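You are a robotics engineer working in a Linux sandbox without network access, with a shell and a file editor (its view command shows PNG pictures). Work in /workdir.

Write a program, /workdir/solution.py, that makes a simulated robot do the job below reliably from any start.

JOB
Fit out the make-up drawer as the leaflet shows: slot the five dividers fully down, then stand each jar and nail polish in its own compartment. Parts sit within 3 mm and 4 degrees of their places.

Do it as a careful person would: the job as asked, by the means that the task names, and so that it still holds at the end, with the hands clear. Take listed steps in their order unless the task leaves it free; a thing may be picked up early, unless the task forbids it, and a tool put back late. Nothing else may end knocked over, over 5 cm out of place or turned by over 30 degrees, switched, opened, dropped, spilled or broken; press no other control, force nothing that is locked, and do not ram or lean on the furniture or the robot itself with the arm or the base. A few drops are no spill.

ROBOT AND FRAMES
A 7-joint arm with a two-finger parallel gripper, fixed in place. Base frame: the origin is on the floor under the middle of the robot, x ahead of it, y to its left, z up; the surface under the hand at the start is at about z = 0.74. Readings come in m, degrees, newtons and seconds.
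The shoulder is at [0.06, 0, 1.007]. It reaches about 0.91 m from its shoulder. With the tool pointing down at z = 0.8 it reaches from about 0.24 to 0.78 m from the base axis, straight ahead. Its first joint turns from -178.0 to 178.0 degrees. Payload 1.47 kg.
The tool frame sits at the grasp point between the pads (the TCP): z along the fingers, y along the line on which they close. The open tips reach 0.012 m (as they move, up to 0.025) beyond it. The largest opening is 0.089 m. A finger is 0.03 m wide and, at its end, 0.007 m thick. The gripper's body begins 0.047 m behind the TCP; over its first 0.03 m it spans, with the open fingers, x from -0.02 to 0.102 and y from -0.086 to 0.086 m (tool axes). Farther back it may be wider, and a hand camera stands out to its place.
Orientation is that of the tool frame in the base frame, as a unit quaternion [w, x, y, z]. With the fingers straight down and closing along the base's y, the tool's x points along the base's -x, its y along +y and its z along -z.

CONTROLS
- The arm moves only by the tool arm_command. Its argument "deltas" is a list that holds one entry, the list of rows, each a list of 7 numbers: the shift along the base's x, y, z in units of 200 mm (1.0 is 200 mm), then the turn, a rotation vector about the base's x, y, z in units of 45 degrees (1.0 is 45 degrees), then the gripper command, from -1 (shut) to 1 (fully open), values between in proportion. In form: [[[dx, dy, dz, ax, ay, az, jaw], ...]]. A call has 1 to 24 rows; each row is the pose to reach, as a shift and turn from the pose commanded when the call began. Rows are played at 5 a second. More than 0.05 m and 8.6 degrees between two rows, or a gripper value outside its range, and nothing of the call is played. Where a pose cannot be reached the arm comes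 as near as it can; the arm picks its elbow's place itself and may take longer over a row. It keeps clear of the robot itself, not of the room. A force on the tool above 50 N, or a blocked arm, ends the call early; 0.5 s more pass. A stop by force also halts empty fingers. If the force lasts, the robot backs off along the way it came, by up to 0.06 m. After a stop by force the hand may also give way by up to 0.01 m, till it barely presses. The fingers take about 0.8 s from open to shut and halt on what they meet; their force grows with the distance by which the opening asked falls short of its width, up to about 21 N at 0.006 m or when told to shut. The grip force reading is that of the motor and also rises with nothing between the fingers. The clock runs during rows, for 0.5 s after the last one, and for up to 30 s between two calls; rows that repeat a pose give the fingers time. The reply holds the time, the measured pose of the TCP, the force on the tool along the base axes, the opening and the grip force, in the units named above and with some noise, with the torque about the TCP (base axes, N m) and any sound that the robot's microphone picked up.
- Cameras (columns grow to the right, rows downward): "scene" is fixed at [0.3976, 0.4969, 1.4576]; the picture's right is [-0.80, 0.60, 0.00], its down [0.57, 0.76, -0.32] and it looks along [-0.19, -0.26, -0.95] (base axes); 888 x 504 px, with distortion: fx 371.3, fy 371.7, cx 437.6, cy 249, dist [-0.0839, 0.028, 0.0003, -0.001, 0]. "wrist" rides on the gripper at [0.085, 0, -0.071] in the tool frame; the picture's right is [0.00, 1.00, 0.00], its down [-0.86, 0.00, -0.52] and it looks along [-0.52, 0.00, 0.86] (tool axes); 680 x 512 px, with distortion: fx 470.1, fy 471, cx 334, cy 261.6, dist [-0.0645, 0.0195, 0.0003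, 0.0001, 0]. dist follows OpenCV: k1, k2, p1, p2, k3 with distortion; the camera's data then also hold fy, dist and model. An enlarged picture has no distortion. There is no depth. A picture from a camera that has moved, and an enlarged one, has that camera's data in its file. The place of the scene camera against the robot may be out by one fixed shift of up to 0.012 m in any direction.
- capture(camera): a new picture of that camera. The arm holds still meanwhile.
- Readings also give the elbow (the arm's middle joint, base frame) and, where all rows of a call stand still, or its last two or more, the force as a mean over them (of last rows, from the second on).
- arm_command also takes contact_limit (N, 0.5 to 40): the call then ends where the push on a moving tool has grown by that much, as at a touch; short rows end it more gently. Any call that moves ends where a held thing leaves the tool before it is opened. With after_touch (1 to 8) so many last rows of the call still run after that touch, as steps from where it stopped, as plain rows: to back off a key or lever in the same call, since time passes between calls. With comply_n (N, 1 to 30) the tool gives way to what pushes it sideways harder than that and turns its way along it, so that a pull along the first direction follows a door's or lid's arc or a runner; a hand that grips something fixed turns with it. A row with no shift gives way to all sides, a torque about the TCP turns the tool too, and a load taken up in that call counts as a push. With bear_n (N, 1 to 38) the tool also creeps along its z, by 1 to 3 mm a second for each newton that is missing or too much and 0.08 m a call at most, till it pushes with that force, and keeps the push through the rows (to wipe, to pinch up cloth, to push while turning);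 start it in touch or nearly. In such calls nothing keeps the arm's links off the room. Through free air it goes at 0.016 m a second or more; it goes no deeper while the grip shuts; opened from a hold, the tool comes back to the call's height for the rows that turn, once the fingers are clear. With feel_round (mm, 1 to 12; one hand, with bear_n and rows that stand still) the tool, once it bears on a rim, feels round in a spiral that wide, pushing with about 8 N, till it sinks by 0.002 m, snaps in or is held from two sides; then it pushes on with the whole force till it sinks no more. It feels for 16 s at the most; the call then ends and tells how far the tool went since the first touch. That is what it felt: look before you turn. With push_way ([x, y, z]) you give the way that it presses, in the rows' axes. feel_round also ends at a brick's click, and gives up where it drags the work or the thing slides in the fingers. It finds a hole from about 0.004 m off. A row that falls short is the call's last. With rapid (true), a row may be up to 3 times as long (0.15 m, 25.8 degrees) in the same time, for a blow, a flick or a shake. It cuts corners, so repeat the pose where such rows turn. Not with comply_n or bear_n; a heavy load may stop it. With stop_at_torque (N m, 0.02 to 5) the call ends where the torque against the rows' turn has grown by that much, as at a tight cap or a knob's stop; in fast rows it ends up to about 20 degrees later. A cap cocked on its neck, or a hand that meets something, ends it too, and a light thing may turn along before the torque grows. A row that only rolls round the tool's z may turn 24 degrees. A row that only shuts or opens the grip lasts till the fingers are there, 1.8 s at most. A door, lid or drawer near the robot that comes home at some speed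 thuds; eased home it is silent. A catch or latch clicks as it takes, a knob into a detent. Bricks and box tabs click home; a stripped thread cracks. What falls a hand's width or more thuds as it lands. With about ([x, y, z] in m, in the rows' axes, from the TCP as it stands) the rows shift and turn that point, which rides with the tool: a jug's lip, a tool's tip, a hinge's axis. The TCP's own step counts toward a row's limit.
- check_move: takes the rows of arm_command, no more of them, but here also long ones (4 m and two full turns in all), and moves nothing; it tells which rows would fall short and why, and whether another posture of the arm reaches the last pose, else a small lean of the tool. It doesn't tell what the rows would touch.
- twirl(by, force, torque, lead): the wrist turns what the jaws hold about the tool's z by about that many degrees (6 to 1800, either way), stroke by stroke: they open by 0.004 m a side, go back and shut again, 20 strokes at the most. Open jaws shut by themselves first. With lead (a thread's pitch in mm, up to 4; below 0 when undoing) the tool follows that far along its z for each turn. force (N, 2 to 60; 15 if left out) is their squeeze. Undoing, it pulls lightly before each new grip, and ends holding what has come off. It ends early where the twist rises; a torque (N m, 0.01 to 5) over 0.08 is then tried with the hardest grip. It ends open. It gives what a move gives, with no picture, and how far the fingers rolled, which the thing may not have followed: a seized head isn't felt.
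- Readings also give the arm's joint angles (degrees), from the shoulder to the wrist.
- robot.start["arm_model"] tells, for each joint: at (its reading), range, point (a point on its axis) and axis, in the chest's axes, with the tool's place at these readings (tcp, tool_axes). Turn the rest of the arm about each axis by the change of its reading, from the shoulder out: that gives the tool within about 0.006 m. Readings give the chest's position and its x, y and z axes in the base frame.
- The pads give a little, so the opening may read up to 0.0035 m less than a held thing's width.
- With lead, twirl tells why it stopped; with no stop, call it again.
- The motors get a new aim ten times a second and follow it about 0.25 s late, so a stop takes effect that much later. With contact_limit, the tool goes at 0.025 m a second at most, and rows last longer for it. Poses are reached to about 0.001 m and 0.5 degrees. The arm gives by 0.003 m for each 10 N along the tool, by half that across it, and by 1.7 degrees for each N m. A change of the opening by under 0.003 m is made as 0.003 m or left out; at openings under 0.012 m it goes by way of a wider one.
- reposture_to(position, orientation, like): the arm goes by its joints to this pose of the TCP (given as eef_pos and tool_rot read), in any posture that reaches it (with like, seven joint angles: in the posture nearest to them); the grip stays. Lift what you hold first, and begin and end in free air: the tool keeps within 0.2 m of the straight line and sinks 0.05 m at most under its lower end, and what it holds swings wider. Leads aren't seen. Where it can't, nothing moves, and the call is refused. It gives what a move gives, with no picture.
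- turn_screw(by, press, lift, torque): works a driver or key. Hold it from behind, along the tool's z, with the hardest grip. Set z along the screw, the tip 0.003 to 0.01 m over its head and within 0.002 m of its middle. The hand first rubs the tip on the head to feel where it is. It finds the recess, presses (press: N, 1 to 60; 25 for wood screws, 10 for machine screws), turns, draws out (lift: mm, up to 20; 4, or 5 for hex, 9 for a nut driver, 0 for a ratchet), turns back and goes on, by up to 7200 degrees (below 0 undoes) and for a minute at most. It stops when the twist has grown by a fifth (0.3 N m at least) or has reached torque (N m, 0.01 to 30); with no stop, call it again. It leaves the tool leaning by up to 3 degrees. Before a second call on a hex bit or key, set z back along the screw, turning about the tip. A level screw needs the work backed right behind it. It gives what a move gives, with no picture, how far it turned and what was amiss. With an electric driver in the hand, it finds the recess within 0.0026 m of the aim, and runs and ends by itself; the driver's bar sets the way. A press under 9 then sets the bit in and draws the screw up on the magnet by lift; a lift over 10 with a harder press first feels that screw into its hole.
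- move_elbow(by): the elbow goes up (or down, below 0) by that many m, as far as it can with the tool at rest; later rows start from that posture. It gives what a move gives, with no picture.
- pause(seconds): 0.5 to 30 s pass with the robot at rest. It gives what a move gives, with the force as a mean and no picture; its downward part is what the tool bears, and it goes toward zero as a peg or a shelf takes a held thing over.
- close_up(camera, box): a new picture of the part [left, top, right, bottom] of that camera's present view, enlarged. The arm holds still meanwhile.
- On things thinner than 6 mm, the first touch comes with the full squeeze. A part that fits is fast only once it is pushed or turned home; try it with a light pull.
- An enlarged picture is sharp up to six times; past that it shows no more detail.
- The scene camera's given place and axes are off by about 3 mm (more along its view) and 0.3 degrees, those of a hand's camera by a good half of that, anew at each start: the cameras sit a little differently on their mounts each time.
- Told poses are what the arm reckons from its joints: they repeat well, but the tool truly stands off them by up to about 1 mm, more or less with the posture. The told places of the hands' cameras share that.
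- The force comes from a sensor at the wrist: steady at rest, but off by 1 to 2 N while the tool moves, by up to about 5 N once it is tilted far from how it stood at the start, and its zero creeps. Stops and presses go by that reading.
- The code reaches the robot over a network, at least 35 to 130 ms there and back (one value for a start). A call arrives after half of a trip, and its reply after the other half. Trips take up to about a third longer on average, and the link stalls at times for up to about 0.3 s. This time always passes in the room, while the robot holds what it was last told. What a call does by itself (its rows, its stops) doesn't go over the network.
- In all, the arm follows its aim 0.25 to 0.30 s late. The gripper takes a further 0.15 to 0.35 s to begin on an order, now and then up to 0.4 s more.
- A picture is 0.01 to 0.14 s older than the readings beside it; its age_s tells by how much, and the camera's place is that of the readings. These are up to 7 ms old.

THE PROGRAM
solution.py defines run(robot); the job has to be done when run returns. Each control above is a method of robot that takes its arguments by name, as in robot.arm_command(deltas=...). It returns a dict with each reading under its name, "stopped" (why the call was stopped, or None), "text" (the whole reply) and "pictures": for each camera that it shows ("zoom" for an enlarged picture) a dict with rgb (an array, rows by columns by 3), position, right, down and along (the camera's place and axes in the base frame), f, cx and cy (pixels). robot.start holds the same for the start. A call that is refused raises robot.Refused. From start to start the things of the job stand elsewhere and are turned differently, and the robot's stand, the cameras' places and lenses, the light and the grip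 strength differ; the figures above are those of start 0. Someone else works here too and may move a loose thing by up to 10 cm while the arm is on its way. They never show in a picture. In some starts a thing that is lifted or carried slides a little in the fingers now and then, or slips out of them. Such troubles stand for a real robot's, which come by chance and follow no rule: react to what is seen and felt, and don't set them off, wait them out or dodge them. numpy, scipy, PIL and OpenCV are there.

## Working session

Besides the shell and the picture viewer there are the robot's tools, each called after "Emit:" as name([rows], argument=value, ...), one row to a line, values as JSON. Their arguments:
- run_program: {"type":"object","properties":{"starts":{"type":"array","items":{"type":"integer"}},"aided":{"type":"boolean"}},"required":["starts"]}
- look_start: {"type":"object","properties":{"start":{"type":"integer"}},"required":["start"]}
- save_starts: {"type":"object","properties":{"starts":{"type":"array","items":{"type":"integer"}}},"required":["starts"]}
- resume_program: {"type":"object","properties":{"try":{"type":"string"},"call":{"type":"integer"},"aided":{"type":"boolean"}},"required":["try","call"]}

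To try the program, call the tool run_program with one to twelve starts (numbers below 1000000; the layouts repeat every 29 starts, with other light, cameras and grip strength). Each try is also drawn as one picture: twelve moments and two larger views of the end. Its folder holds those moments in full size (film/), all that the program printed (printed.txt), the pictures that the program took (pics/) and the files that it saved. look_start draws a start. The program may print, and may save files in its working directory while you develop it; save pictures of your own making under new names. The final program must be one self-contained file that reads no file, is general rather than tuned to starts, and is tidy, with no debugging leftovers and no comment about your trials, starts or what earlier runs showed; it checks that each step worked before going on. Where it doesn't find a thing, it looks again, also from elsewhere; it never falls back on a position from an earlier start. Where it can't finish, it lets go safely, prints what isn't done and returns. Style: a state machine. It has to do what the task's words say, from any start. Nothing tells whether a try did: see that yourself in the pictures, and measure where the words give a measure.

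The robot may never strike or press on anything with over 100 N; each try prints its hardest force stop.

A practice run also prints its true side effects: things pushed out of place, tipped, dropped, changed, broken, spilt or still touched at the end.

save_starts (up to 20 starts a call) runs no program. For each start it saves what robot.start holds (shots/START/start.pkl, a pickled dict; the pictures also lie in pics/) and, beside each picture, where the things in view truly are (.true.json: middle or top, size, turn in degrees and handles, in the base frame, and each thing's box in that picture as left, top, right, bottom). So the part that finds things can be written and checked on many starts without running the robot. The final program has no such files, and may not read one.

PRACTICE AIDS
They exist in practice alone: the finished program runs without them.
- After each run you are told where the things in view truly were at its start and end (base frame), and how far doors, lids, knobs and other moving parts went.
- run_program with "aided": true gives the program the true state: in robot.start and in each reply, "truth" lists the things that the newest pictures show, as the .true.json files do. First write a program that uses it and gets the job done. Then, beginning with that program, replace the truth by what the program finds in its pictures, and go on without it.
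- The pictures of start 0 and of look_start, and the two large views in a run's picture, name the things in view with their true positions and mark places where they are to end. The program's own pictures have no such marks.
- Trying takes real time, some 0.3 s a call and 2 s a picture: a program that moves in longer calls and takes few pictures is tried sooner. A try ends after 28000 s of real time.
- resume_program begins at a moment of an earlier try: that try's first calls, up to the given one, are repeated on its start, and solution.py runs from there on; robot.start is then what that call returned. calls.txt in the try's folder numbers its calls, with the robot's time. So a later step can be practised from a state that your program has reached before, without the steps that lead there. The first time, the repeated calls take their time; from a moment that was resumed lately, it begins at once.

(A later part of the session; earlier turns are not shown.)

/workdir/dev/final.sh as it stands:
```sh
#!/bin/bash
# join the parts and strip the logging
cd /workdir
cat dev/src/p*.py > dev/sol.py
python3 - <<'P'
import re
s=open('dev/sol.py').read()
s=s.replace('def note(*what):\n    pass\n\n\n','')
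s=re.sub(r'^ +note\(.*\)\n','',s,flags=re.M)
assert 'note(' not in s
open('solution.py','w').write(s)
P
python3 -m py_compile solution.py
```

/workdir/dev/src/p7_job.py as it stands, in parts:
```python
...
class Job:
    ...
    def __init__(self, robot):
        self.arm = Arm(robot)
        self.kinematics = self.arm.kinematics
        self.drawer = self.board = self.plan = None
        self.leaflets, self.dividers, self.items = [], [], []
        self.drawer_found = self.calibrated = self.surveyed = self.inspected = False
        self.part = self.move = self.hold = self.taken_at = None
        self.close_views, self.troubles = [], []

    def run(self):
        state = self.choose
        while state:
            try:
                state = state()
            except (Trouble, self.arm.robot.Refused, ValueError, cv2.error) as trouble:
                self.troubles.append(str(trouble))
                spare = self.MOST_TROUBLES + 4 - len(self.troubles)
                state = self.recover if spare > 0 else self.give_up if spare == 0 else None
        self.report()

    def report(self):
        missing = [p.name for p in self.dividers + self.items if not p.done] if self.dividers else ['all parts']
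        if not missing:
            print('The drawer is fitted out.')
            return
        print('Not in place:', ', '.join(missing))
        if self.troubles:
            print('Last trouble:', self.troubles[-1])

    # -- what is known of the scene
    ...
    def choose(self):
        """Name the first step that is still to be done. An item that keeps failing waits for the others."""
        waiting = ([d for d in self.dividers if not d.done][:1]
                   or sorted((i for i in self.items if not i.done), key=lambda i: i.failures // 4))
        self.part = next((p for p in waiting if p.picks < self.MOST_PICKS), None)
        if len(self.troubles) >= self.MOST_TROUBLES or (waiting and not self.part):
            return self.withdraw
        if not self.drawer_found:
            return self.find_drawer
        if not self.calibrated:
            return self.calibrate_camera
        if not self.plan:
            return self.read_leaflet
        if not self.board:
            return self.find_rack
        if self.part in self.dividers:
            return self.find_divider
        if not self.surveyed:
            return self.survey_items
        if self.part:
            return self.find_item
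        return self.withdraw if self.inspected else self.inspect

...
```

```bash
cd /workdir; cat > dev/ev3.py <<'E'
import sys,numpy as np
# start yaw | drawer, 2 long, 3 short, pink blue yellow red purple teal (x y in mm)
P=np.array([(0,-32),(0,32),(-65,0),(0,0),(65,0),(-97.5,64),(-32.5,64),(97.5,64),(-97.5,-64),(32.5,0),(97.5,-64)])
ref=np.vstack([(0,-12.5),P])
for l in sys.stdin:
    v=np.array(l.split(),float); s,yaw,q=int(v[0]),np.radians(v[1]),v[2:].reshape(-1,2); worst=[]
    out=None
    for dy in (0,-.5,.5):
        a=yaw+np.radians(dy); R=np.array([[np.cos(a),-np.sin(a)],[np.sin(a),np.cos(a)]])
        e=q@R-ref; e-=e[:6].mean(0); n=np.linalg.norm(e[1:],axis=1); worst.append(n.max())
        if out is None: out=n
    print(s,'dividers',out[:5].max().round(1),'items',out[5:].round(1),'worst with yaw rounding %.1f'%max(worst))
E
python3 dev/ev3.py <<'E'
400 -46 184 538 170 525 216 569 148 594 193 546 238 499 171 661 216 615 307 520 79 572 216 523 214 432
401 -45 255 467 241 453 286 498 218 522 263 475 309 430 240 591 286 545 378 452 150 499 286 452 287 362
402 -42 216 506 203 492 246 539 177 559 225 515 273 471 196 629 244 584 340 498 110 534 249 492 253 403
403 -44 337 458 323 444 367 490 299 512 345 467 392 422 320 581 367 535 461 446 231 488 368 445 371 354
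404 -45 227 491 213 477 258 523 190 546 236 500 282 454 212 614 259 568 350 476 122 524 259 476 259 386
405 -46 238 486 224 473 270 517 202 542 247 494 292 448 226 609 272 563 360 470 133 521 269 471 268 380
406 -47 214 509 200 496 247 540 179 565 223 518 268 470 202 634 248 585 337 490 111 546 245 494 242 403
407 -46 286 518 272 504 318 549 250 573 295 526 341 479 274 641 320 594 410 501 181 553 317 503 317 411
408 -45 292 442 278 428 323 473 254 497 300 450 346 404 278 566 323 520 415 428 187 475 323 428 323 336
409 -45 290 432 276 418 321 463 253 486 299 441 345 394 275 555 322 509 414 418 185 464 323 417 323 327
410 -43 344 436 330 422 374 469 305 490 352 445 399 401 325 560 373 515 467 426 237 465 375 423 379 332
411 -44 305 439 291 425 335 472 267 494 313 448 360 403 287 563 335 518 429 428 199 471 337 426 339 336
E
ls runs/032_start405; awk '{print $4,$5,$6,$7,$8,$9,$10,$11,$12}' runs/032_start405/calls.txt | sort | uniq -c | sort -rn | head
```

```text
400 dividers 0.9 items [0.4 0.7 1.  0.4 0.5 0.7] worst with yaw rounding 1.9
401 dividers 0.8 items [1.2 1.2 0.3 0.8 0.8 0.6] worst with yaw rounding 1.8
402 dividers 0.7 items [1.3 0.8 0.5 1.2 1.5 1.5] worst with yaw rounding 2.4
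403 dividers 0.5 items [0.5 0.9 1.3 0.8 0.9 0.8] worst with yaw rounding 2.1
404 dividers 0.6 items [0.2 0.9 0.3 0.5 1.  0.5] worst with yaw rounding 1.6
405 dividers 0.8 items [0.8 1.6 1.2 0.6 0.7 0.7] worst with yaw rounding 2.2
406 dividers 0.5 items [2.1 0.2 0.4 1.1 0.5 1.1] worst with yaw rounding 2.9
407 dividers 0.9 items [0.5 1.4 1.1 1.1 0.7 0.7] worst with yaw rounding 2.0
408 dividers 0.7 items [1.9 1.4 1.3 1.2 0.6 1. ] worst with yaw rounding 2.8
409 dividers 0.6 items [0.3 1.  1.6 0.4 1.3 0.9] worst with yaw rounding 2.5
410 dividers 0.6 items [1.5 1.2 0.3 0.1 0.9 0.7] worst with yaw rounding 2.2
411 dividers 0.8 items [1.1 1.2 1.8 1.  0.4 1.4] worst with yaw rounding 2.7
calls.txt
film
film.png
pics
printed.txt
solution.py
    572 arm_command        
     92 capture        
     85 reposture_to        
      1 close_up        
```

View /workdir/runs/032_start405/film.png

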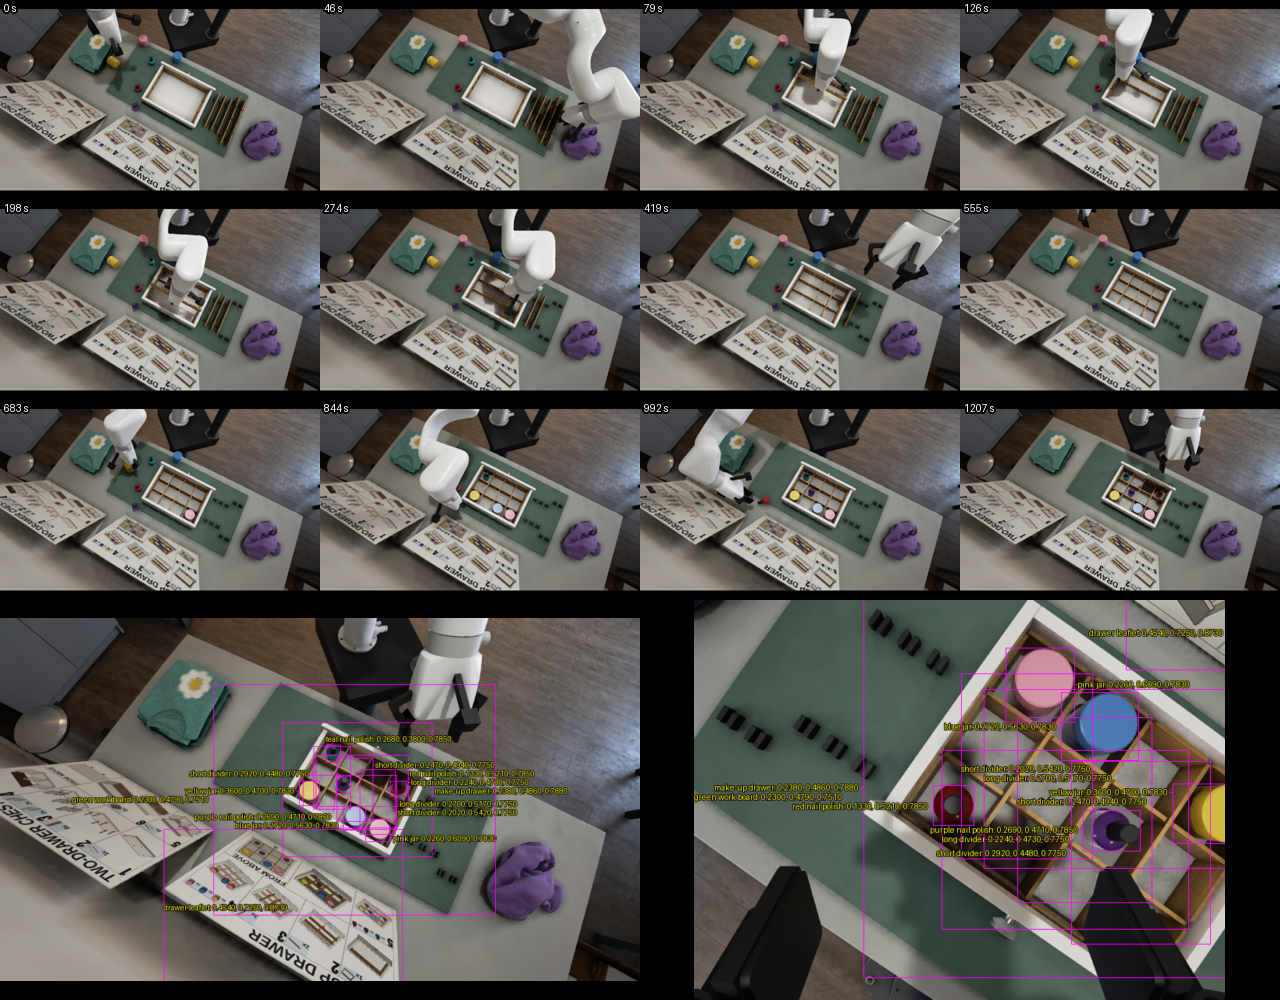

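View /workdir/runs/032_start409/film.png

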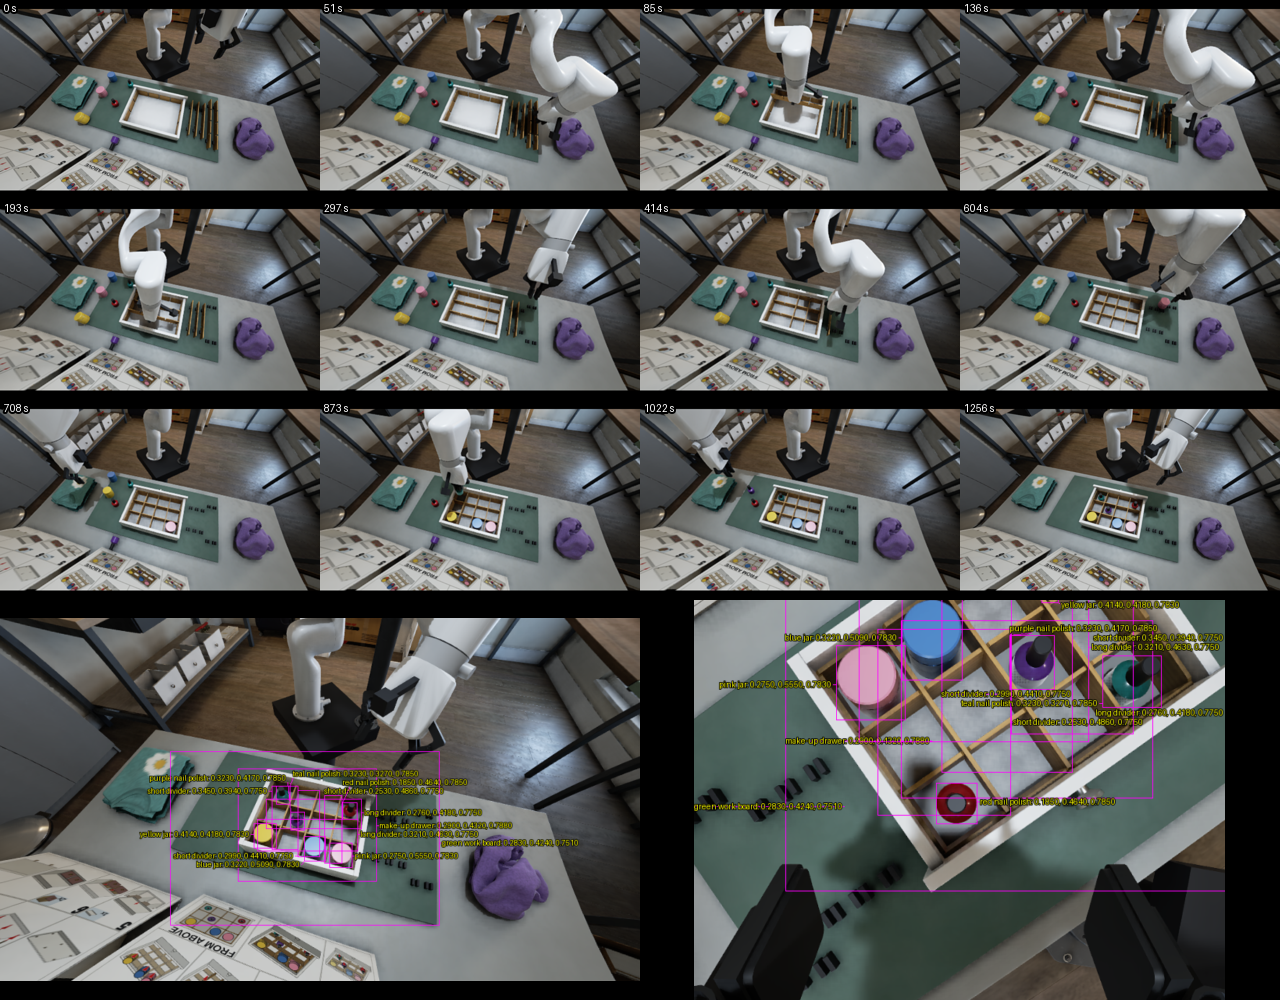

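```bash
cd /workdir; cp -r dev/src dev/src_old9; cp solution.py dev/final_032.py; cat > /tmp/ed.py <<'E'
def sub(f,a,b):
    p='dev/src/'+f; s=open(p).read(); assert s.count(a)==1,(f,a,s.count(a)); open(p,'w').write(s.replace(a,b))
sub('p7_job.py','''                self.troubles.append(str(trouble))
                spare = self.MOST_TROUBLES + 4 - len(self.troubles)
''','''                print(f'Trouble in {state.__name__} ({self.part.name if self.part else "scene"}): {trouble}')
                self.troubles += 1
                spare = self.MOST_TROUBLES + 4 - self.troubles
''')
sub('p7_job.py','''        if not missing:
            print('The drawer is fitted out.')
            return
        print('Not in place:', ', '.join(missing))
        if self.troubles:
            print('Last trouble:', self.troubles[-1])
''','''        print('Not in place: ' + ', '.join(missing) if missing else 'The drawer is fitted out.')
''')
sub('p7_job.py','self.close_views, self.troubles = [], []','self.close_views, self.troubles = [], 0')
sub('p7_job.py','if len(self.troubles) >= self.MOST_TROUBLES','if self.troubles >= self.MOST_TROUBLES')
E
python3 /tmp/ed.py; dev/final.sh; grep -n "troubles" solution.py; awk 'length>120 {print FNR": "length}' solution.py
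```

```text
1678:        self.close_views, self.troubles = [], 0
1687:                self.troubles += 1
1688:                spare = self.MOST_TROUBLES + 4 - self.troubles
1793:        if self.troubles >= self.MOST_TROUBLES or (waiting and not self.part):
```

Emit:
run_program(starts=[412,413,414,415,416,417,418,419,420,421,422,423])

```text
start 412: the program ran to its end; ended at 889 s after 584 calls; force stops 0; side effects: none; picture: runs/033_start412/film.png
truly, at the start (base frame, m): make-up drawer middle [0.346, 0.443, 0.788], turned -45.0 degrees; long divider middle [0.108, 0.664, 0.769], turned 45.0 degrees; long divider middle [0.132, 0.64, 0.769], turned 45.0 degrees; short divider middle [0.156, 0.616, 0.769], turned 45.0 degrees; short divider middle [0.181, 0.592, 0.769], turned 45.0 degrees; short divider middle [0.205, 0.568, 0.769], turned 45.0 degrees; pink jar middle [0.655, 0.284, 0.777], turned -140.0 degrees; blue jar middle [0.453, 0.136, 0.777], turned 55.0 degrees; yellow jar middle [0.226, 0.319, 0.777], turned -111.0 degrees; red nail polish middle [0.449, 0.262, 0.779], turned 10.0 degrees; purple nail polish middle [0.623, 0.374, 0.779], turned -153.0 degrees; teal nail polish middle [0.555, 0.359, 0.779], turned 42.0 degrees; green work board middle [0.339, 0.436, 0.751], turned -45.0 degrees; purple t-shirt middle [0.015, 0.803, 0.773], its own corners (two of the hem, then the upper outer ends) [[0.071, 0.779, 0.741], [0.002, 0.781, 0.741], [-0.052, 0.886, 0.744], [0.021, 0.849, 0.741]], the middle of its top edge [0.028, 0.833, 0.802], 18% lying open
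truly, at the end (base frame, m): make-up drawer middle [0.347, 0.443, 0.788], turned -45.0 degrees; long divider middle [0.333, 0.429, 0.775], turned 136.0 degrees; long divider middle [0.378, 0.475, 0.775], turned 135.0 degrees; short divider middle [0.309, 0.497, 0.775], turned 46.0 degrees; short divider middle [0.355, 0.452, 0.775], turned 45.0 degrees; short divider middle [0.402, 0.406, 0.775], turned 45.0 degrees; pink jar middle [0.331, 0.566, 0.783], turned -79.0 degrees; blue jar middle [0.378, 0.52, 0.783], turned 116.0 degrees; yellow jar middle [0.47, 0.43, 0.783], turned -170.0 degrees; red nail polish middle [0.242, 0.475, 0.785], turned 27.0 degrees; purple nail polish middle [0.378, 0.429, 0.785], turned -137.0 degrees; teal nail polish middle [0.379, 0.338, 0.785], turned 57.0 degrees; green work board middle [0.339, 0.436, 0.751], turned -45.0 degrees; drawer leaflet middle [0.552, 0.655, 0.873], turned -48.0 degrees
Trouble in pick_divider (long divider): stopped in row 4: the held thing left the tool; the commanded pose is now the measured one
The drawer is fitted out.

start 413: the program ran to its end; ended at 864 s after 576 calls; force stops 0; side effects: none; picture: runs/033_start413/film.png
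truly, at the start (base frame, m): make-up drawer middle [0.498, 0.262, 0.788], turned -89.0 degrees; long divider middle [0.485, 0.587, 0.769], turned 1.0 degrees; long divider middle [0.486, 0.553, 0.769], turned 1.0 degrees; short divider middle [0.486, 0.519, 0.769], turned 1.0 degrees; short divider middle [0.486, 0.485, 0.769], turned 1.0 degrees; short divider middle [0.487, 0.451, 0.769], turned 1.0 degrees; pink jar middle [0.622, -0.03, 0.777], turned 158.0 degrees; blue jar middle [0.55, -0.036, 0.777], turned 84.0 degrees; yellow jar middle [0.397, -0.033, 0.777], turned 165.0 degrees; red nail polish middle [0.512, 0.03, 0.779], turned 125.0 degrees; purple nail polish middle [0.603, 0.065, 0.779], turned 136.0 degrees; teal nail polish middle [0.442, 0.068, 0.779], turned -8.0 degrees
truly, at the end (base frame, m): make-up drawer middle [0.499, 0.262, 0.788], turned -89.0 degrees; long divider middle [0.479, 0.261, 0.775], turned 90.0 degrees; long divider middle [0.543, 0.262, 0.775], turned 91.0 degrees; short divider middle [0.511, 0.327, 0.775], turned 1.0 degrees; short divider middle [0.511, 0.261, 0.775], turned 0.0 degrees; short divider middle [0.511, 0.197, 0.775], turned 1.0 degrees; pink jar middle [0.574, 0.359, 0.783], turned -156.0 degrees; blue jar middle [0.574, 0.294, 0.783], turned 114.0 degrees; yellow jar middle [0.576, 0.165, 0.783], turned 121.0 degrees; red nail polish middle [0.446, 0.359, 0.785], turned 126.0 degrees; purple nail polish middle [0.511, 0.229, 0.785], turned 137.0 degrees; teal nail polish middle [0.448, 0.165, 0.785], turned -8.0 degrees; green work board middle [0.488, 0.262, 0.751], turned -89.0 degrees; drawer leaflet middle [0.819, 0.313, 0.873], turned -92.0 degrees
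The drawer is fitted out.

start 414: the program ran to its end; ended at 915 s after 638 calls; force stops 0; side effects: none; picture: runs/033_start414/film.png
truly, at the start (base frame, m): make-up drawer middle [0.51, 0.3, 0.788], turned -90.0 degrees; long divider middle [0.5, 0.625, 0.769], turned 0.0 degrees; long divider middle [0.5, 0.591, 0.769], turned 0.0 degrees; short divider middle [0.5, 0.557, 0.769], turned 0.0 degrees; short divider middle [0.5, 0.523, 0.769], turned 0.0 degrees; short divider middle [0.5, 0.489, 0.769], turned 0.0 degrees; pink jar middle [0.675, -0.004, 0.777], turned 124.0 degrees; blue jar middle [0.346, 0.285, 0.777], turned -177.0 degrees; yellow jar middle [0.575, -0.065, 0.773], turned -16.0 degrees; red nail polish middle [0.568, 0.05, 0.779], turned -14.0 degrees; purple nail polish middle [0.67, 0.148, 0.779], turned -98.0 degrees; teal nail polish middle [0.483, 0.108, 0.779], turned -37.0 degrees; green work board middle [0.5, 0.3, 0.751], turned -90.0 degrees
truly, at the end (base frame, m): make-up drawer middle [0.51, 0.3, 0.788], turned -90.0 degrees; long divider middle [0.491, 0.3, 0.775], turned 90.0 degrees; long divider middle [0.555, 0.3, 0.775], turned 90.0 degrees; short divider middle [0.522, 0.365, 0.775], turned 0.0 degrees; short divider middle [0.523, 0.3, 0.775], turned 0.0 degrees; short divider middle [0.523, 0.235, 0.775], turned 0.0 degrees; pink jar middle [0.587, 0.398, 0.783], turned 169.0 degrees; blue jar middle [0.587, 0.332, 0.783], turned 169.0 degrees; yellow jar middle [0.588, 0.204, 0.783], turned -1.0 degrees; red nail polish middle [0.459, 0.398, 0.785], turned -14.0 degrees; purple nail polish middle [0.523, 0.268, 0.785], turned -113.0 degrees; teal nail polish middle [0.459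, 0.204, 0.785], turned -53.0 degrees; green work board middle [0.5, 0.3, 0.751], turned -90.0 degrees; drawer leaflet middle [0.828, 0.357, 0.873], turned -90.0 degrees
Trouble in pick_item (yellow jar): the yellow jar has moved
Trouble in find_item (yellow jar): the yellow jar has moved
The drawer is fitted out.

start 415: the program ran to its end; ended at 989 s after 668 calls; force stops 0; side effects: none; picture: runs/033_start415/film.png
truly, at the start (base frame, m): make-up drawer middle [0.29, 0.502, 0.788], turned -45.0 degrees; long divider middle [0.053, 0.725, 0.769], turned 45.0 degrees; long divider middle [0.077, 0.701, 0.769], turned 45.0 degrees; short divider middle [0.101, 0.677, 0.769], turned 45.0 degrees; short divider middle [0.125, 0.653, 0.769], turned 45.0 degrees; short divider middle [0.149, 0.629, 0.769], turned 45.0 degrees; pink jar middle [0.675, 0.318, 0.764], turned -130.0 degrees; blue jar middle [0.376, 0.126, 0.774], turned 141.0 degrees; yellow jar middle [0.474, 0.199, 0.777], turned -37.0 degrees; red nail polish middle [0.421, 0.317, 0.779], turned 73.0 degrees; purple nail polish middle [0.561, 0.41, 0.779], turned 130.0 degrees; teal nail polish middle [0.461, 0.362, 0.779], turned 29.0 degrees; green work board middle [0.283, 0.495, 0.751], turned -45.0 degrees
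truly, at the end (base frame, m): make-up drawer middle [0.29, 0.503, 0.788], turned -45.0 degrees; long divider middle [0.276, 0.489, 0.775], turned 135.0 degrees; long divider middle [0.321, 0.534, 0.775], turned 135.0 degrees; short divider middle [0.253, 0.558, 0.775], turned 45.0 degrees; short divider middle [0.299, 0.512, 0.775], turned 45.0 degrees; short divider middle [0.344, 0.465, 0.775], turned 45.0 degrees; pink jar middle [0.275, 0.627, 0.783], turned -147.0 degrees; blue jar middle [0.32, 0.58, 0.783], turned -7.0 degrees; yellow jar middle [0.412, 0.489, 0.783], turned -66.0 degrees; red nail polish middle [0.185, 0.535, 0.785], turned 73.0 degrees; purple nail polish middle [0.321, 0.489, 0.785], turned 130.0 degrees; teal nail polish middle [0.322, 0.398, 0.785], turned 29.0 degrees; green work board middle [0.283, 0.495, 0.751], turned -45.0 degrees; drawer leaflet middle [0.49, 0.737, 0.873], turned -39.0 degrees
Trouble in pick_item (pink jar): stopped in row 4: the force on the tool changed by as much as was asked; the commanded pose now lies on the row's line, as far along as the tool got
Trouble in pick_item (pink jar): the fingers met something
The drawer is fitted out.

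start 416: the program ran to its end; ended at 833 s after 566 calls; force stops 0; side effects: none; picture: runs/033_start416/film.png
truly, at the start (base frame, m): make-up drawer middle [0.234, 0.488, 0.788], turned -42.0 degrees; long divider middle [-0.014, 0.697, 0.769], turned 48.0 degrees; long divider middle [0.011, 0.675, 0.769], turned 48.0 degrees; short divider middle [0.036, 0.652, 0.769], turned 48.0 degrees; short divider middle [0.062, 0.629, 0.769], turned 48.0 degrees; short divider middle [0.087, 0.606, 0.769], turned 48.0 degrees; pink jar middle [0.481, 0.351, 0.777], turned -6.0 degrees; blue jar middle [0.361, 0.192, 0.777], turned 163.0 degrees; yellow jar middle [0.421, 0.241, 0.777], turned -21.0 degrees; red nail polish middle [0.419, 0.405, 0.779], turned 155.0 degrees; purple nail polish middle [0.403, 0.547, 0.779], turned 157.0 degrees; teal nail polish middle [0.365, 0.307, 0.779], turned -103.0 degrees
truly, at the end (base frame, m): make-up drawer middle [0.234, 0.488, 0.788], turned -42.0 degrees; long divider middle [0.221, 0.473, 0.775], turned 138.0 degrees; long divider middle [0.264, 0.521, 0.775], turned 138.0 degrees; short divider middle [0.194, 0.54, 0.775], turned 48.0 degrees; short divider middle [0.243, 0.496, 0.775], turned 48.0 degrees; short divider middle [0.291, 0.453, 0.775], turned 48.0 degrees; pink jar middle [0.213, 0.61, 0.783], turned 43.0 degrees; blue jar middle [0.261, 0.567, 0.783], turned -149.0 degrees; yellow jar middle [0.358, 0.48, 0.783], turned -49.0 degrees; red nail polish middle [0.127, 0.515, 0.785], turned 158.0 degrees; purple nail polish middle [0.267, 0.476, 0.785], turned 145.0 degrees; teal nail polish middle [0.273, 0.385, 0.785], turned -100.0 degrees; green work board middle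 [0.228, 0.48, 0.751], turned -42.0 degrees; drawer leaflet middle [0.383, 0.793, 0.873], turned -40.0 degrees
The drawer is fitted out.

start 417: the program ran to its end; ended at 823 s after 551 calls; force stops 0; side effects: none; picture: runs/033_start417/film.png
truly, at the start (base frame, m): make-up drawer middle [0.234, 0.551, 0.788], turned -44.0 degrees; long divider middle [-0.006, 0.771, 0.769], turned 46.0 degrees; long divider middle [0.019, 0.747, 0.769], turned 46.0 degrees; short divider middle [0.043, 0.723, 0.769], turned 46.0 degrees; short divider middle [0.067, 0.7, 0.769], turned 46.0 degrees; short divider middle [0.092, 0.676, 0.769], turned 46.0 degrees; pink jar middle [0.277, 0.299, 0.777], turned 133.0 degrees; blue jar middle [0.389, 0.217, 0.777], turned -130.0 degrees; yellow jar middle [0.156, 0.385, 0.777], turned 12.0 degrees; red nail polish middle [0.401, 0.363, 0.779], turned 134.0 degrees; purple nail polish middle [0.483, 0.495, 0.779], turned -79.0 degrees; teal nail polish middle [0.437, 0.443, 0.779], turned -51.0 degrees; green work board middle [0.227, 0.544, 0.751], turned -44.0 degrees
truly, at the end (base frame, m): make-up drawer middle [0.234, 0.551, 0.788], turned -44.0 degrees; long divider middle [0.221, 0.537, 0.775], turned 136.0 degrees; long divider middle [0.265, 0.583, 0.775], turned 136.0 degrees; short divider middle [0.196, 0.606, 0.775], turned 46.0 degrees; short divider middle [0.243, 0.56, 0.775], turned 46.0 degrees; short divider middle [0.29, 0.515, 0.775], turned 46.0 degrees; pink jar middle [0.218, 0.674, 0.783], turned 168.0 degrees; blue jar middle [0.264, 0.629, 0.783], turned -85.0 degrees; yellow jar middle [0.358, 0.537, 0.783], turned -63.0 degrees; red nail polish middle [0.129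, 0.583, 0.785], turned 130.0 degrees; purple nail polish middle [0.266, 0.538, 0.785], turned -79.0 degrees; teal nail polish middle [0.268, 0.447, 0.785], turned -51.0 degrees; green work board middle [0.227, 0.544, 0.751], turned -44.0 degrees
The drawer is fitted out.

start 418: the program ran to its end; ended at 1001 s after 658 calls; force stops 0; side effects: none; picture: runs/033_start418/film.png
truly, at the start (base frame, m): make-up drawer middle [0.354, 0.377, 0.788], turned -46.0 degrees; long divider middle [0.12, 0.603, 0.769], turned 44.0 degrees; long divider middle [0.144, 0.579, 0.769], turned 44.0 degrees; short divider middle [0.168, 0.554, 0.769], turned 44.0 degrees; short divider middle [0.191, 0.53, 0.769], turned 44.0 degrees; short divider middle [0.215, 0.506, 0.769], turned 44.0 degrees; pink jar middle [0.408, 0.026, 0.773], turned -152.0 degrees; blue jar middle [0.657, 0.112, 0.764], turned 40.0 degrees; yellow jar middle [0.722, 0.176, 0.764], turned 48.0 degrees; red nail polish middle [0.634, 0.317, 0.779], turned 4.0 degrees; purple nail polish middle [0.467, 0.173, 0.779], turned -162.0 degrees; teal nail polish middle [0.529, 0.211, 0.779], turned 54.0 degrees; green work board middle [0.347, 0.37, 0.751], turned -46.0 degrees
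truly, at the end (base frame, m): make-up drawer middle [0.354, 0.377, 0.788], turned -46.0 degrees; long divider middle [0.34, 0.363, 0.775], turned 134.0 degrees; long divider middle [0.386, 0.408, 0.775], turned 134.0 degrees; short divider middle [0.318, 0.432, 0.775], turned 44.0 degrees; short divider middle [0.363, 0.386, 0.775], turned 44.0 degrees; short divider middle [0.408, 0.339, 0.775], turned 44.0 degrees; pink jar middle [0.341, 0.499, 0.783], turned -105.0 degrees; blue jar middle [0.387, 0.453, 0.783], turned -139.0 degrees; yellow jar middle [0.477, 0.36, 0.783], turned 11.0 degrees; red nail polish middle [0.249, 0.412, 0.785], turned 18.0 degrees; purple nail polish middle [0.385, 0.362, 0.785], turned -147.0 degrees; teal nail polish middle [0.385, 0.271, 0.785], turned 69.0 degrees; green work board middle [0.347, 0.37, 0.751], turned -46.0 degrees; drawer leaflet middle [0.556, 0.635, 0.873], turned -38.0 degrees
The drawer is fitted out.

start 419: the program ran to its end; ended at 816 s after 536 calls; force stops 0; side effects: none; picture: runs/033_start419/film.png
truly, at the start (base frame, m): make-up drawer middle [0.271, 0.46, 0.788], turned -47.0 degrees; long divider middle [0.041, 0.691, 0.769], turned 43.0 degrees; long divider middle [0.065, 0.666, 0.769], turned 43.0 degrees; short divider middle [0.088, 0.641, 0.769], turned 43.0 degrees; short divider middle [0.111, 0.616, 0.769], turned 43.0 degrees; short divider middle [0.134, 0.591, 0.769], turned 43.0 degrees; pink jar middle [0.565, 0.31, 0.777], turned 32.0 degrees; blue jar middle [0.381, 0.103, 0.777], turned 132.0 degrees; yellow jar middle [0.476, 0.192, 0.777], turned -62.0 degrees; red nail polish middle [0.449, 0.329, 0.779], turned 113.0 degrees; purple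 nail polish middle [0.528, 0.405, 0.779], turned 15.0 degrees; teal nail polish middle [0.4, 0.276, 0.779], turned -35.0 degrees; green work board middle [0.263, 0.453, 0.751], turned -47.0 degrees; purple t-shirt middle [-0.091, 0.839, 0.773], its own corners (two of the hem, then the upper outer ends) [[-0.035, 0.814, 0.741], [-0.104, 0.816, 0.741], [-0.158, 0.921, 0.744], [-0.085, 0.885, 0.741]], the middle of its top edge [-0.078, 0.869, 0.802], 18% lying open
truly, at the end (base frame, m): make-up drawer middle [0.271, 0.46, 0.788], turned -47.0 degrees; long divider middle [0.256, 0.447, 0.775], turned 133.0 degrees; long divider middle [0.303, 0.49, 0.775], turned 133.0 degrees; short divider middle [0.235, 0.516, 0.775], turned 43.0 degrees; short divider middle [0.279, 0.468, 0.775], turned 43.0 degrees; short divider middle [0.323, 0.421, 0.775], turned 43.0 degrees; pink jar middle [0.259, 0.584, 0.783], turned 90.0 degrees; blue jar middle [0.304, 0.536, 0.783], turned -170.0 degrees; yellow jar middle [0.393, 0.441, 0.783], turned -93.0 degrees; red nail polish middle [0.166, 0.496, 0.785], turned 112.0 degrees; purple nail polish middle [0.301, 0.445, 0.785], turned 14.0 degrees; teal nail polish middle [0.298, 0.354, 0.785], turned -37.0 degrees; green work board middle [0.263, 0.453, 0.751], turned -47.0 degrees; drawer leaflet middle [0.45, 0.735, 0.873], turned -38.0 degrees
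The drawer is fitted out.

start 420: the program ran to its end; ended at 816 s after 541 calls; force stops 0; side effects: none; picture: runs/033_start420/film.png
truly, at the start (base frame, m): make-up drawer middle [0.263, 0.523, 0.788], turned -45.0 degrees; long divider middle [0.028, 0.748, 0.769], turned 45.0 degrees; long divider middle [0.051, 0.723, 0.769], turned 45.0 degrees; short divider middle [0.075, 0.699, 0.769], turned 45.0 degrees; short divider middle [0.099, 0.675, 0.769], turned 45.0 degrees; short divider middle [0.123, 0.651, 0.769], turned 45.0 degrees; pink jar middle [0.518, 0.405, 0.777], turned -98.0 degrees; blue jar middle [0.419, 0.267, 0.777], turned -73.0 degrees; yellow jar middle [0.304, 0.242, 0.777], turned 135.0 degrees; red nail polish middle [0.429, 0.42, 0.779], turned -128.0 degrees; purple nail polish middle [0.46, 0.563, 0.779], turned 150.0 degrees; teal nail polish middle [0.364, 0.341, 0.779], turned -50.0 degrees; folded teal t-shirt middle [0.631, 0.16, 0.771], turned -44.0 degrees; folded teal t-shirt middle [0.634, 0.17, 0.75], turned -46.0 degrees
truly, at the end (base frame, m): make-up drawer middle [0.263, 0.523, 0.788], turned -46.0 degrees; long divider middle [0.249, 0.509, 0.775], turned 134.0 degrees; long divider middle [0.295, 0.554, 0.775], turned 134.0 degrees; short divider middle [0.226, 0.577, 0.775], turned 44.0 degrees; short divider middle [0.272, 0.531, 0.775], turned 44.0 degrees; short divider middle [0.317, 0.485, 0.775], turned 44.0 degrees; pink jar middle [0.25, 0.646, 0.783], turned -54.0 degrees; blue jar middle [0.295, 0.6, 0.783], turned -28.0 degrees; yellow jar middle [0.385, 0.507, 0.783], turned 89.0 degrees; red nail polish middle [0.157, 0.556, 0.785], turned -129.0 degrees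; purple nail polish middle [0.294, 0.508, 0.785], turned 135.0 degrees; teal nail polish middle [0.295, 0.418, 0.785], turned -51.0 degrees; green work board middle [0.256, 0.516, 0.751], turned -45.0 degrees
The drawer is fitted out.

start 421: the program ran to its end; ended at 876 s after 605 calls; force stops 0; side effects: none; picture: runs/033_start421/film.png
truly, at the start (base frame, m): make-up drawer middle [0.207, 0.511, 0.788], turned -43.0 degrees; long divider middle [-0.036, 0.727, 0.769], turned 47.0 degrees; long divider middle [-0.011, 0.703, 0.769], turned 47.0 degrees; short divider middle [0.013, 0.68, 0.769], turned 47.0 degrees; short divider middle [0.038, 0.657, 0.769], turned 47.0 degrees; short divider middle [0.063, 0.633, 0.769], turned 47.0 degrees; pink jar middle [0.448, 0.343, 0.777], turned 15.0 degrees; blue jar middle [0.343, 0.124, 0.774], turned -170.0 degrees; yellow jar middle [0.549, 0.379, 0.777], turned -33.0 degrees; red nail polish middle [0.468, 0.458, 0.779], turned 84.0 degrees; purple nail polish middle [0.351, 0.384, 0.779], turned -138.0 degrees; teal nail polish middle [0.348, 0.315, 0.779], turned -43.0 degrees; green work board middle [0.2, 0.504, 0.751], turned -43.0 degrees; folded teal t-shirt middle [0.596, 0.125, 0.771], turned -44.0 degrees; folded teal t-shirt middle [0.599, 0.134, 0.75], turned -46.0 degrees
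truly, at the end (base frame, m): make-up drawer middle [0.207, 0.511, 0.788], turned -43.0 degrees; long divider middle [0.194, 0.497, 0.775], turned 137.0 degrees; long divider middle [0.238, 0.543, 0.775], turned 137.0 degrees; short divider middle [0.169, 0.564, 0.775], turned 47.0 degrees; short divider middle [0.216, 0.52, 0.775], turned 47.0 degrees; short divider middle [0.263, 0.476, 0.775], turned 47.0 degrees; pink jar middle [0.189, 0.633, 0.783], turned 61.0 degrees; blue jar middle [0.236, 0.589, 0.783], turned -70.0 degrees; yellow jar middle [0.33, 0.499, 0.783], turned -77.0 degrees; red nail polish middle [0.101, 0.541, 0.785], turned 85.0 degrees; purple nail polish middle [0.24, 0.497, 0.785], turned -152.0 degrees; teal nail polish middle [0.244, 0.406, 0.785], turned -41.0 degrees; green work board middle [0.2, 0.504, 0.751], turned -43.0 degrees; drawer leaflet middle [0.396, 0.784, 0.873], turned -52.0 degrees
The drawer is fitted out.

start 422: the program ran to its end; ended at 809 s after 537 calls; force stops 0; side effects: none; picture: runs/033_start422/film.png
truly, at the start (base frame, m): make-up drawer middle [0.352, 0.37, 0.788], turned -46.0 degrees; long divider middle [0.12, 0.598, 0.769], turned 44.0 degrees; long divider middle [0.144, 0.573, 0.769], turned 44.0 degrees; short divider middle [0.167, 0.549, 0.769], turned 44.0 degrees; short divider middle [0.191, 0.524, 0.769], turned 44.0 degrees; short divider middle [0.214, 0.5, 0.769], turned 44.0 degrees; pink jar middle [0.468, 0.043, 0.777], turned 167.0 degrees; blue jar middle [0.353, 0.119, 0.777], turned 158.0 degrees; yellow jar middle [0.279, 0.207, 0.777], turned -117.0 degrees; red nail polish middle [0.642, 0.289, 0.779], turned -70.0 degrees; purple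 nail polish middle [0.417, 0.173, 0.779], turned 136.0 degrees; teal nail polish middle [0.51, 0.192, 0.779], turned -51.0 degrees; green work board middle [0.345, 0.363, 0.751], turned -46.0 degrees; purple t-shirt middle [0.015, 0.733, 0.773], its own corners (two of the hem, then the upper outer ends) [[0.071, 0.708, 0.741], [0.002, 0.71, 0.741], [-0.052, 0.815, 0.744], [0.021, 0.778, 0.741]], the middle of its top edge [0.028, 0.763, 0.802], 18% lying open
truly, at the end (base frame, m): make-up drawer middle [0.353, 0.37, 0.788], turned -46.0 degrees; long divider middle [0.338, 0.357, 0.775], turned 134.0 degrees; long divider middle [0.384, 0.401, 0.775], turned 134.0 degrees; short divider middle [0.316, 0.426, 0.775], turned 44.0 degrees; short divider middle [0.361, 0.379, 0.775], turned 44.0 degrees; short divider middle [0.406, 0.332, 0.775], turned 44.0 degrees; pink jar middle [0.34, 0.494, 0.783], turned -104.0 degrees; blue jar middle [0.386, 0.447, 0.783], turned -143.0 degrees; yellow jar middle [0.474, 0.353, 0.783], turned -167.0 degrees; red nail polish middle [0.248, 0.405, 0.785], turned -57.0 degrees; purple nail polish middle [0.385, 0.356, 0.785], turned -150.0 degrees; teal nail polish middle [0.383, 0.265, 0.785], turned -37.0 degrees; green work board middle [0.345, 0.364, 0.751], turned -46.0 degrees; drawer leaflet middle [0.562, 0.588, 0.873], turned -44.0 degrees
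The drawer is fitted out.

start 423: the program ran to its end; ended at 857 s after 580 calls; force stops 0; side effects: none; picture: runs/033_start423/film.png
truly, at the start (base frame, m): make-up drawer middle [0.311, 0.486, 0.788], turned -47.0 degrees; long divider middle [0.081, 0.716, 0.769], turned 43.0 degrees; long divider middle [0.104, 0.691, 0.769], turned 43.0 degrees; short divider middle [0.128, 0.666, 0.769], turned 43.0 degrees; short divider middle [0.151, 0.642, 0.769], turned 43.0 degrees; short divider middle [0.174, 0.617, 0.769], turned 43.0 degrees; pink jar middle [0.623, 0.275, 0.773], turned 49.0 degrees; blue jar middle [0.441, 0.16, 0.777], turned 39.0 degrees; yellow jar middle [0.538, 0.252, 0.777], turned -129.0 degrees; red nail polish middle [0.462, 0.554, 0.779], turned 140.0 degrees; purple nail polish middle [0.549, 0.431, 0.779], turned 81.0 degrees; teal nail polish middle [0.378, 0.251, 0.779], turned -70.0 degrees; green work board middle [0.304, 0.479, 0.751], turned -47.0 degrees
truly, at the end (base frame, m): make-up drawer middle [0.311, 0.486, 0.788], turned -47.0 degrees; long divider middle [0.297, 0.473, 0.775], turned 133.0 degrees; long divider middle [0.343, 0.517, 0.775], turned 133.0 degrees; short divider middle [0.275, 0.542, 0.775], turned 43.0 degrees; short divider middle [0.32, 0.495, 0.775], turned 44.0 degrees; short divider middle [0.365, 0.448, 0.775], turned 43.0 degrees; pink jar middle [0.3, 0.611, 0.783], turned 169.0 degrees; blue jar middle [0.345, 0.562, 0.783], turned 83.0 degrees; yellow jar middle [0.434, 0.467, 0.783], turned -161.0 degrees; red nail polish middle [0.207, 0.522, 0.785], turned 123.0 degrees; purple nail polish middle [0.342, 0.472, 0.785], turned 79.0 degrees;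 teal nail polish middle [0.341, 0.381, 0.785], turned -72.0 degrees; green work board middle [0.304, 0.479, 0.751], turned -47.0 degrees; drawer leaflet middle [0.52, 0.735, 0.873], turned -40.0 degrees
The drawer is fitted out.
```

```bash
cd /workdir; cp solution.py dev/final_033.py; python3 dev/ev3.py <<'E'
412 -44.6 347 443 333 429 378 475 309 497 355 452 402 406 331 566 378 520 470 430 242 475 378 429 379 338
413 -89.4 499 262 479 261 543 262 511 327 511 261 511 197 574 359 574 294 576 165 446 359 511 229 448 165
414 -90 510 300 491 300 555 300 522 365 523 300 523 235 587 398 587 332 588 204 459 398 523 268 459 204
415 -45 290 503 276 489 321 534 253 558 299 512 344 465 275 627 320 580 412 489 185 535 321 489 322 398
416 -42 234 488 221 473 264 521 194 540 243 496 291 453 213 610 261 567 358 480 127 515 267 476 273 385
417 -44 234 551 221 537 265 583 196 606 243 560 290 515 218 674 264 629 358 537 129 583 266 538 268 447
418 -46 354 377 340 363 386 408 318 432 363 386 408 339 341 499 387 453 477 360 249 412 385 362 385 271
419 -47 271 460 256 447 303 490 235 516 279 468 323 421 259 584 304 536 393 441 166 496 301 445 298 354
420 -45.6 263 523 249 509 295 554 226 577 272 531 317 485 250 646 295 600 385 507 157 556 294 508 295 418
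421 -43 207 511 194 497 238 543 169 564 216 520 263 476 189 633 236 589 330 499 101 541 240 497 244 406
422 -46 353 370 338 357 384 401 316 426 361 379 406 332 340 494 386 447 474 353 248 405 385 356 383 265
423 -46.8 311 486 297 473 343 517 275 542 320 495 365 448 300 611 345 562 434 467 207 522 342 472 341 381
E
python3 - <<'E'
import cv2,glob,numpy as np
ims=[cv2.resize(cv2.imread(f)[600:1000,694:1226],(399,300),interpolation=cv2.INTER_AREA) for f in sorted(glob.glob('/workdir/runs/033_*/film.png'))]
cv2.imwrite('/workdir/dev/m0.png',np.vstack([np.hstack(ims[i:i+4]) for i in (0,4,8)]))
E
```

```text
412 dividers 0.5 items [0.2 0.8 1.1 0.9 0.6 1. ] worst with yaw rounding 2.1
413 dividers 0.8 items [0.9 1.1 0.2 0.5 0.5 1.5] worst with yaw rounding 2.2
414 dividers 0.8 items [0.6 0.6 2.  0.6 0.6 1.5] worst with yaw rounding 3.0
415 dividers 0.9 items [1.2 0.9 1.3 0.6 0.7 0.6] worst with yaw rounding 2.2
416 dividers 0.8 items [0.5 1.  1.  0.7 1.1 1.4] worst with yaw rounding 2.2
417 dividers 0.7 items [0.7 0.2 1.5 1.3 0.5 0.9] worst with yaw rounding 2.5
418 dividers 0.4 items [1.2 0.7 0.2 0.7 0.6 0.3] worst with yaw rounding 1.9
419 dividers 0.7 items [0.9 0.2 0.4 0.1 0.6 1.2] worst with yaw rounding 2.1
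420 dividers 0.8 items [0.7 0.7 1.  0.9 0.6 1.3] worst with yaw rounding 2.2
421 dividers 0.7 items [0.8 0.2 1.6 1.3 0.9 0.8] worst with yaw rounding 2.6
422 dividers 0.4 items [0.7 1.4 1.  0.7 1.3 0.7] worst with yaw rounding 2.0
423 dividers 0.7 items [1.2 0.7 0.9 0.4 0.8 1.3] worst with yaw rounding 2.2
```

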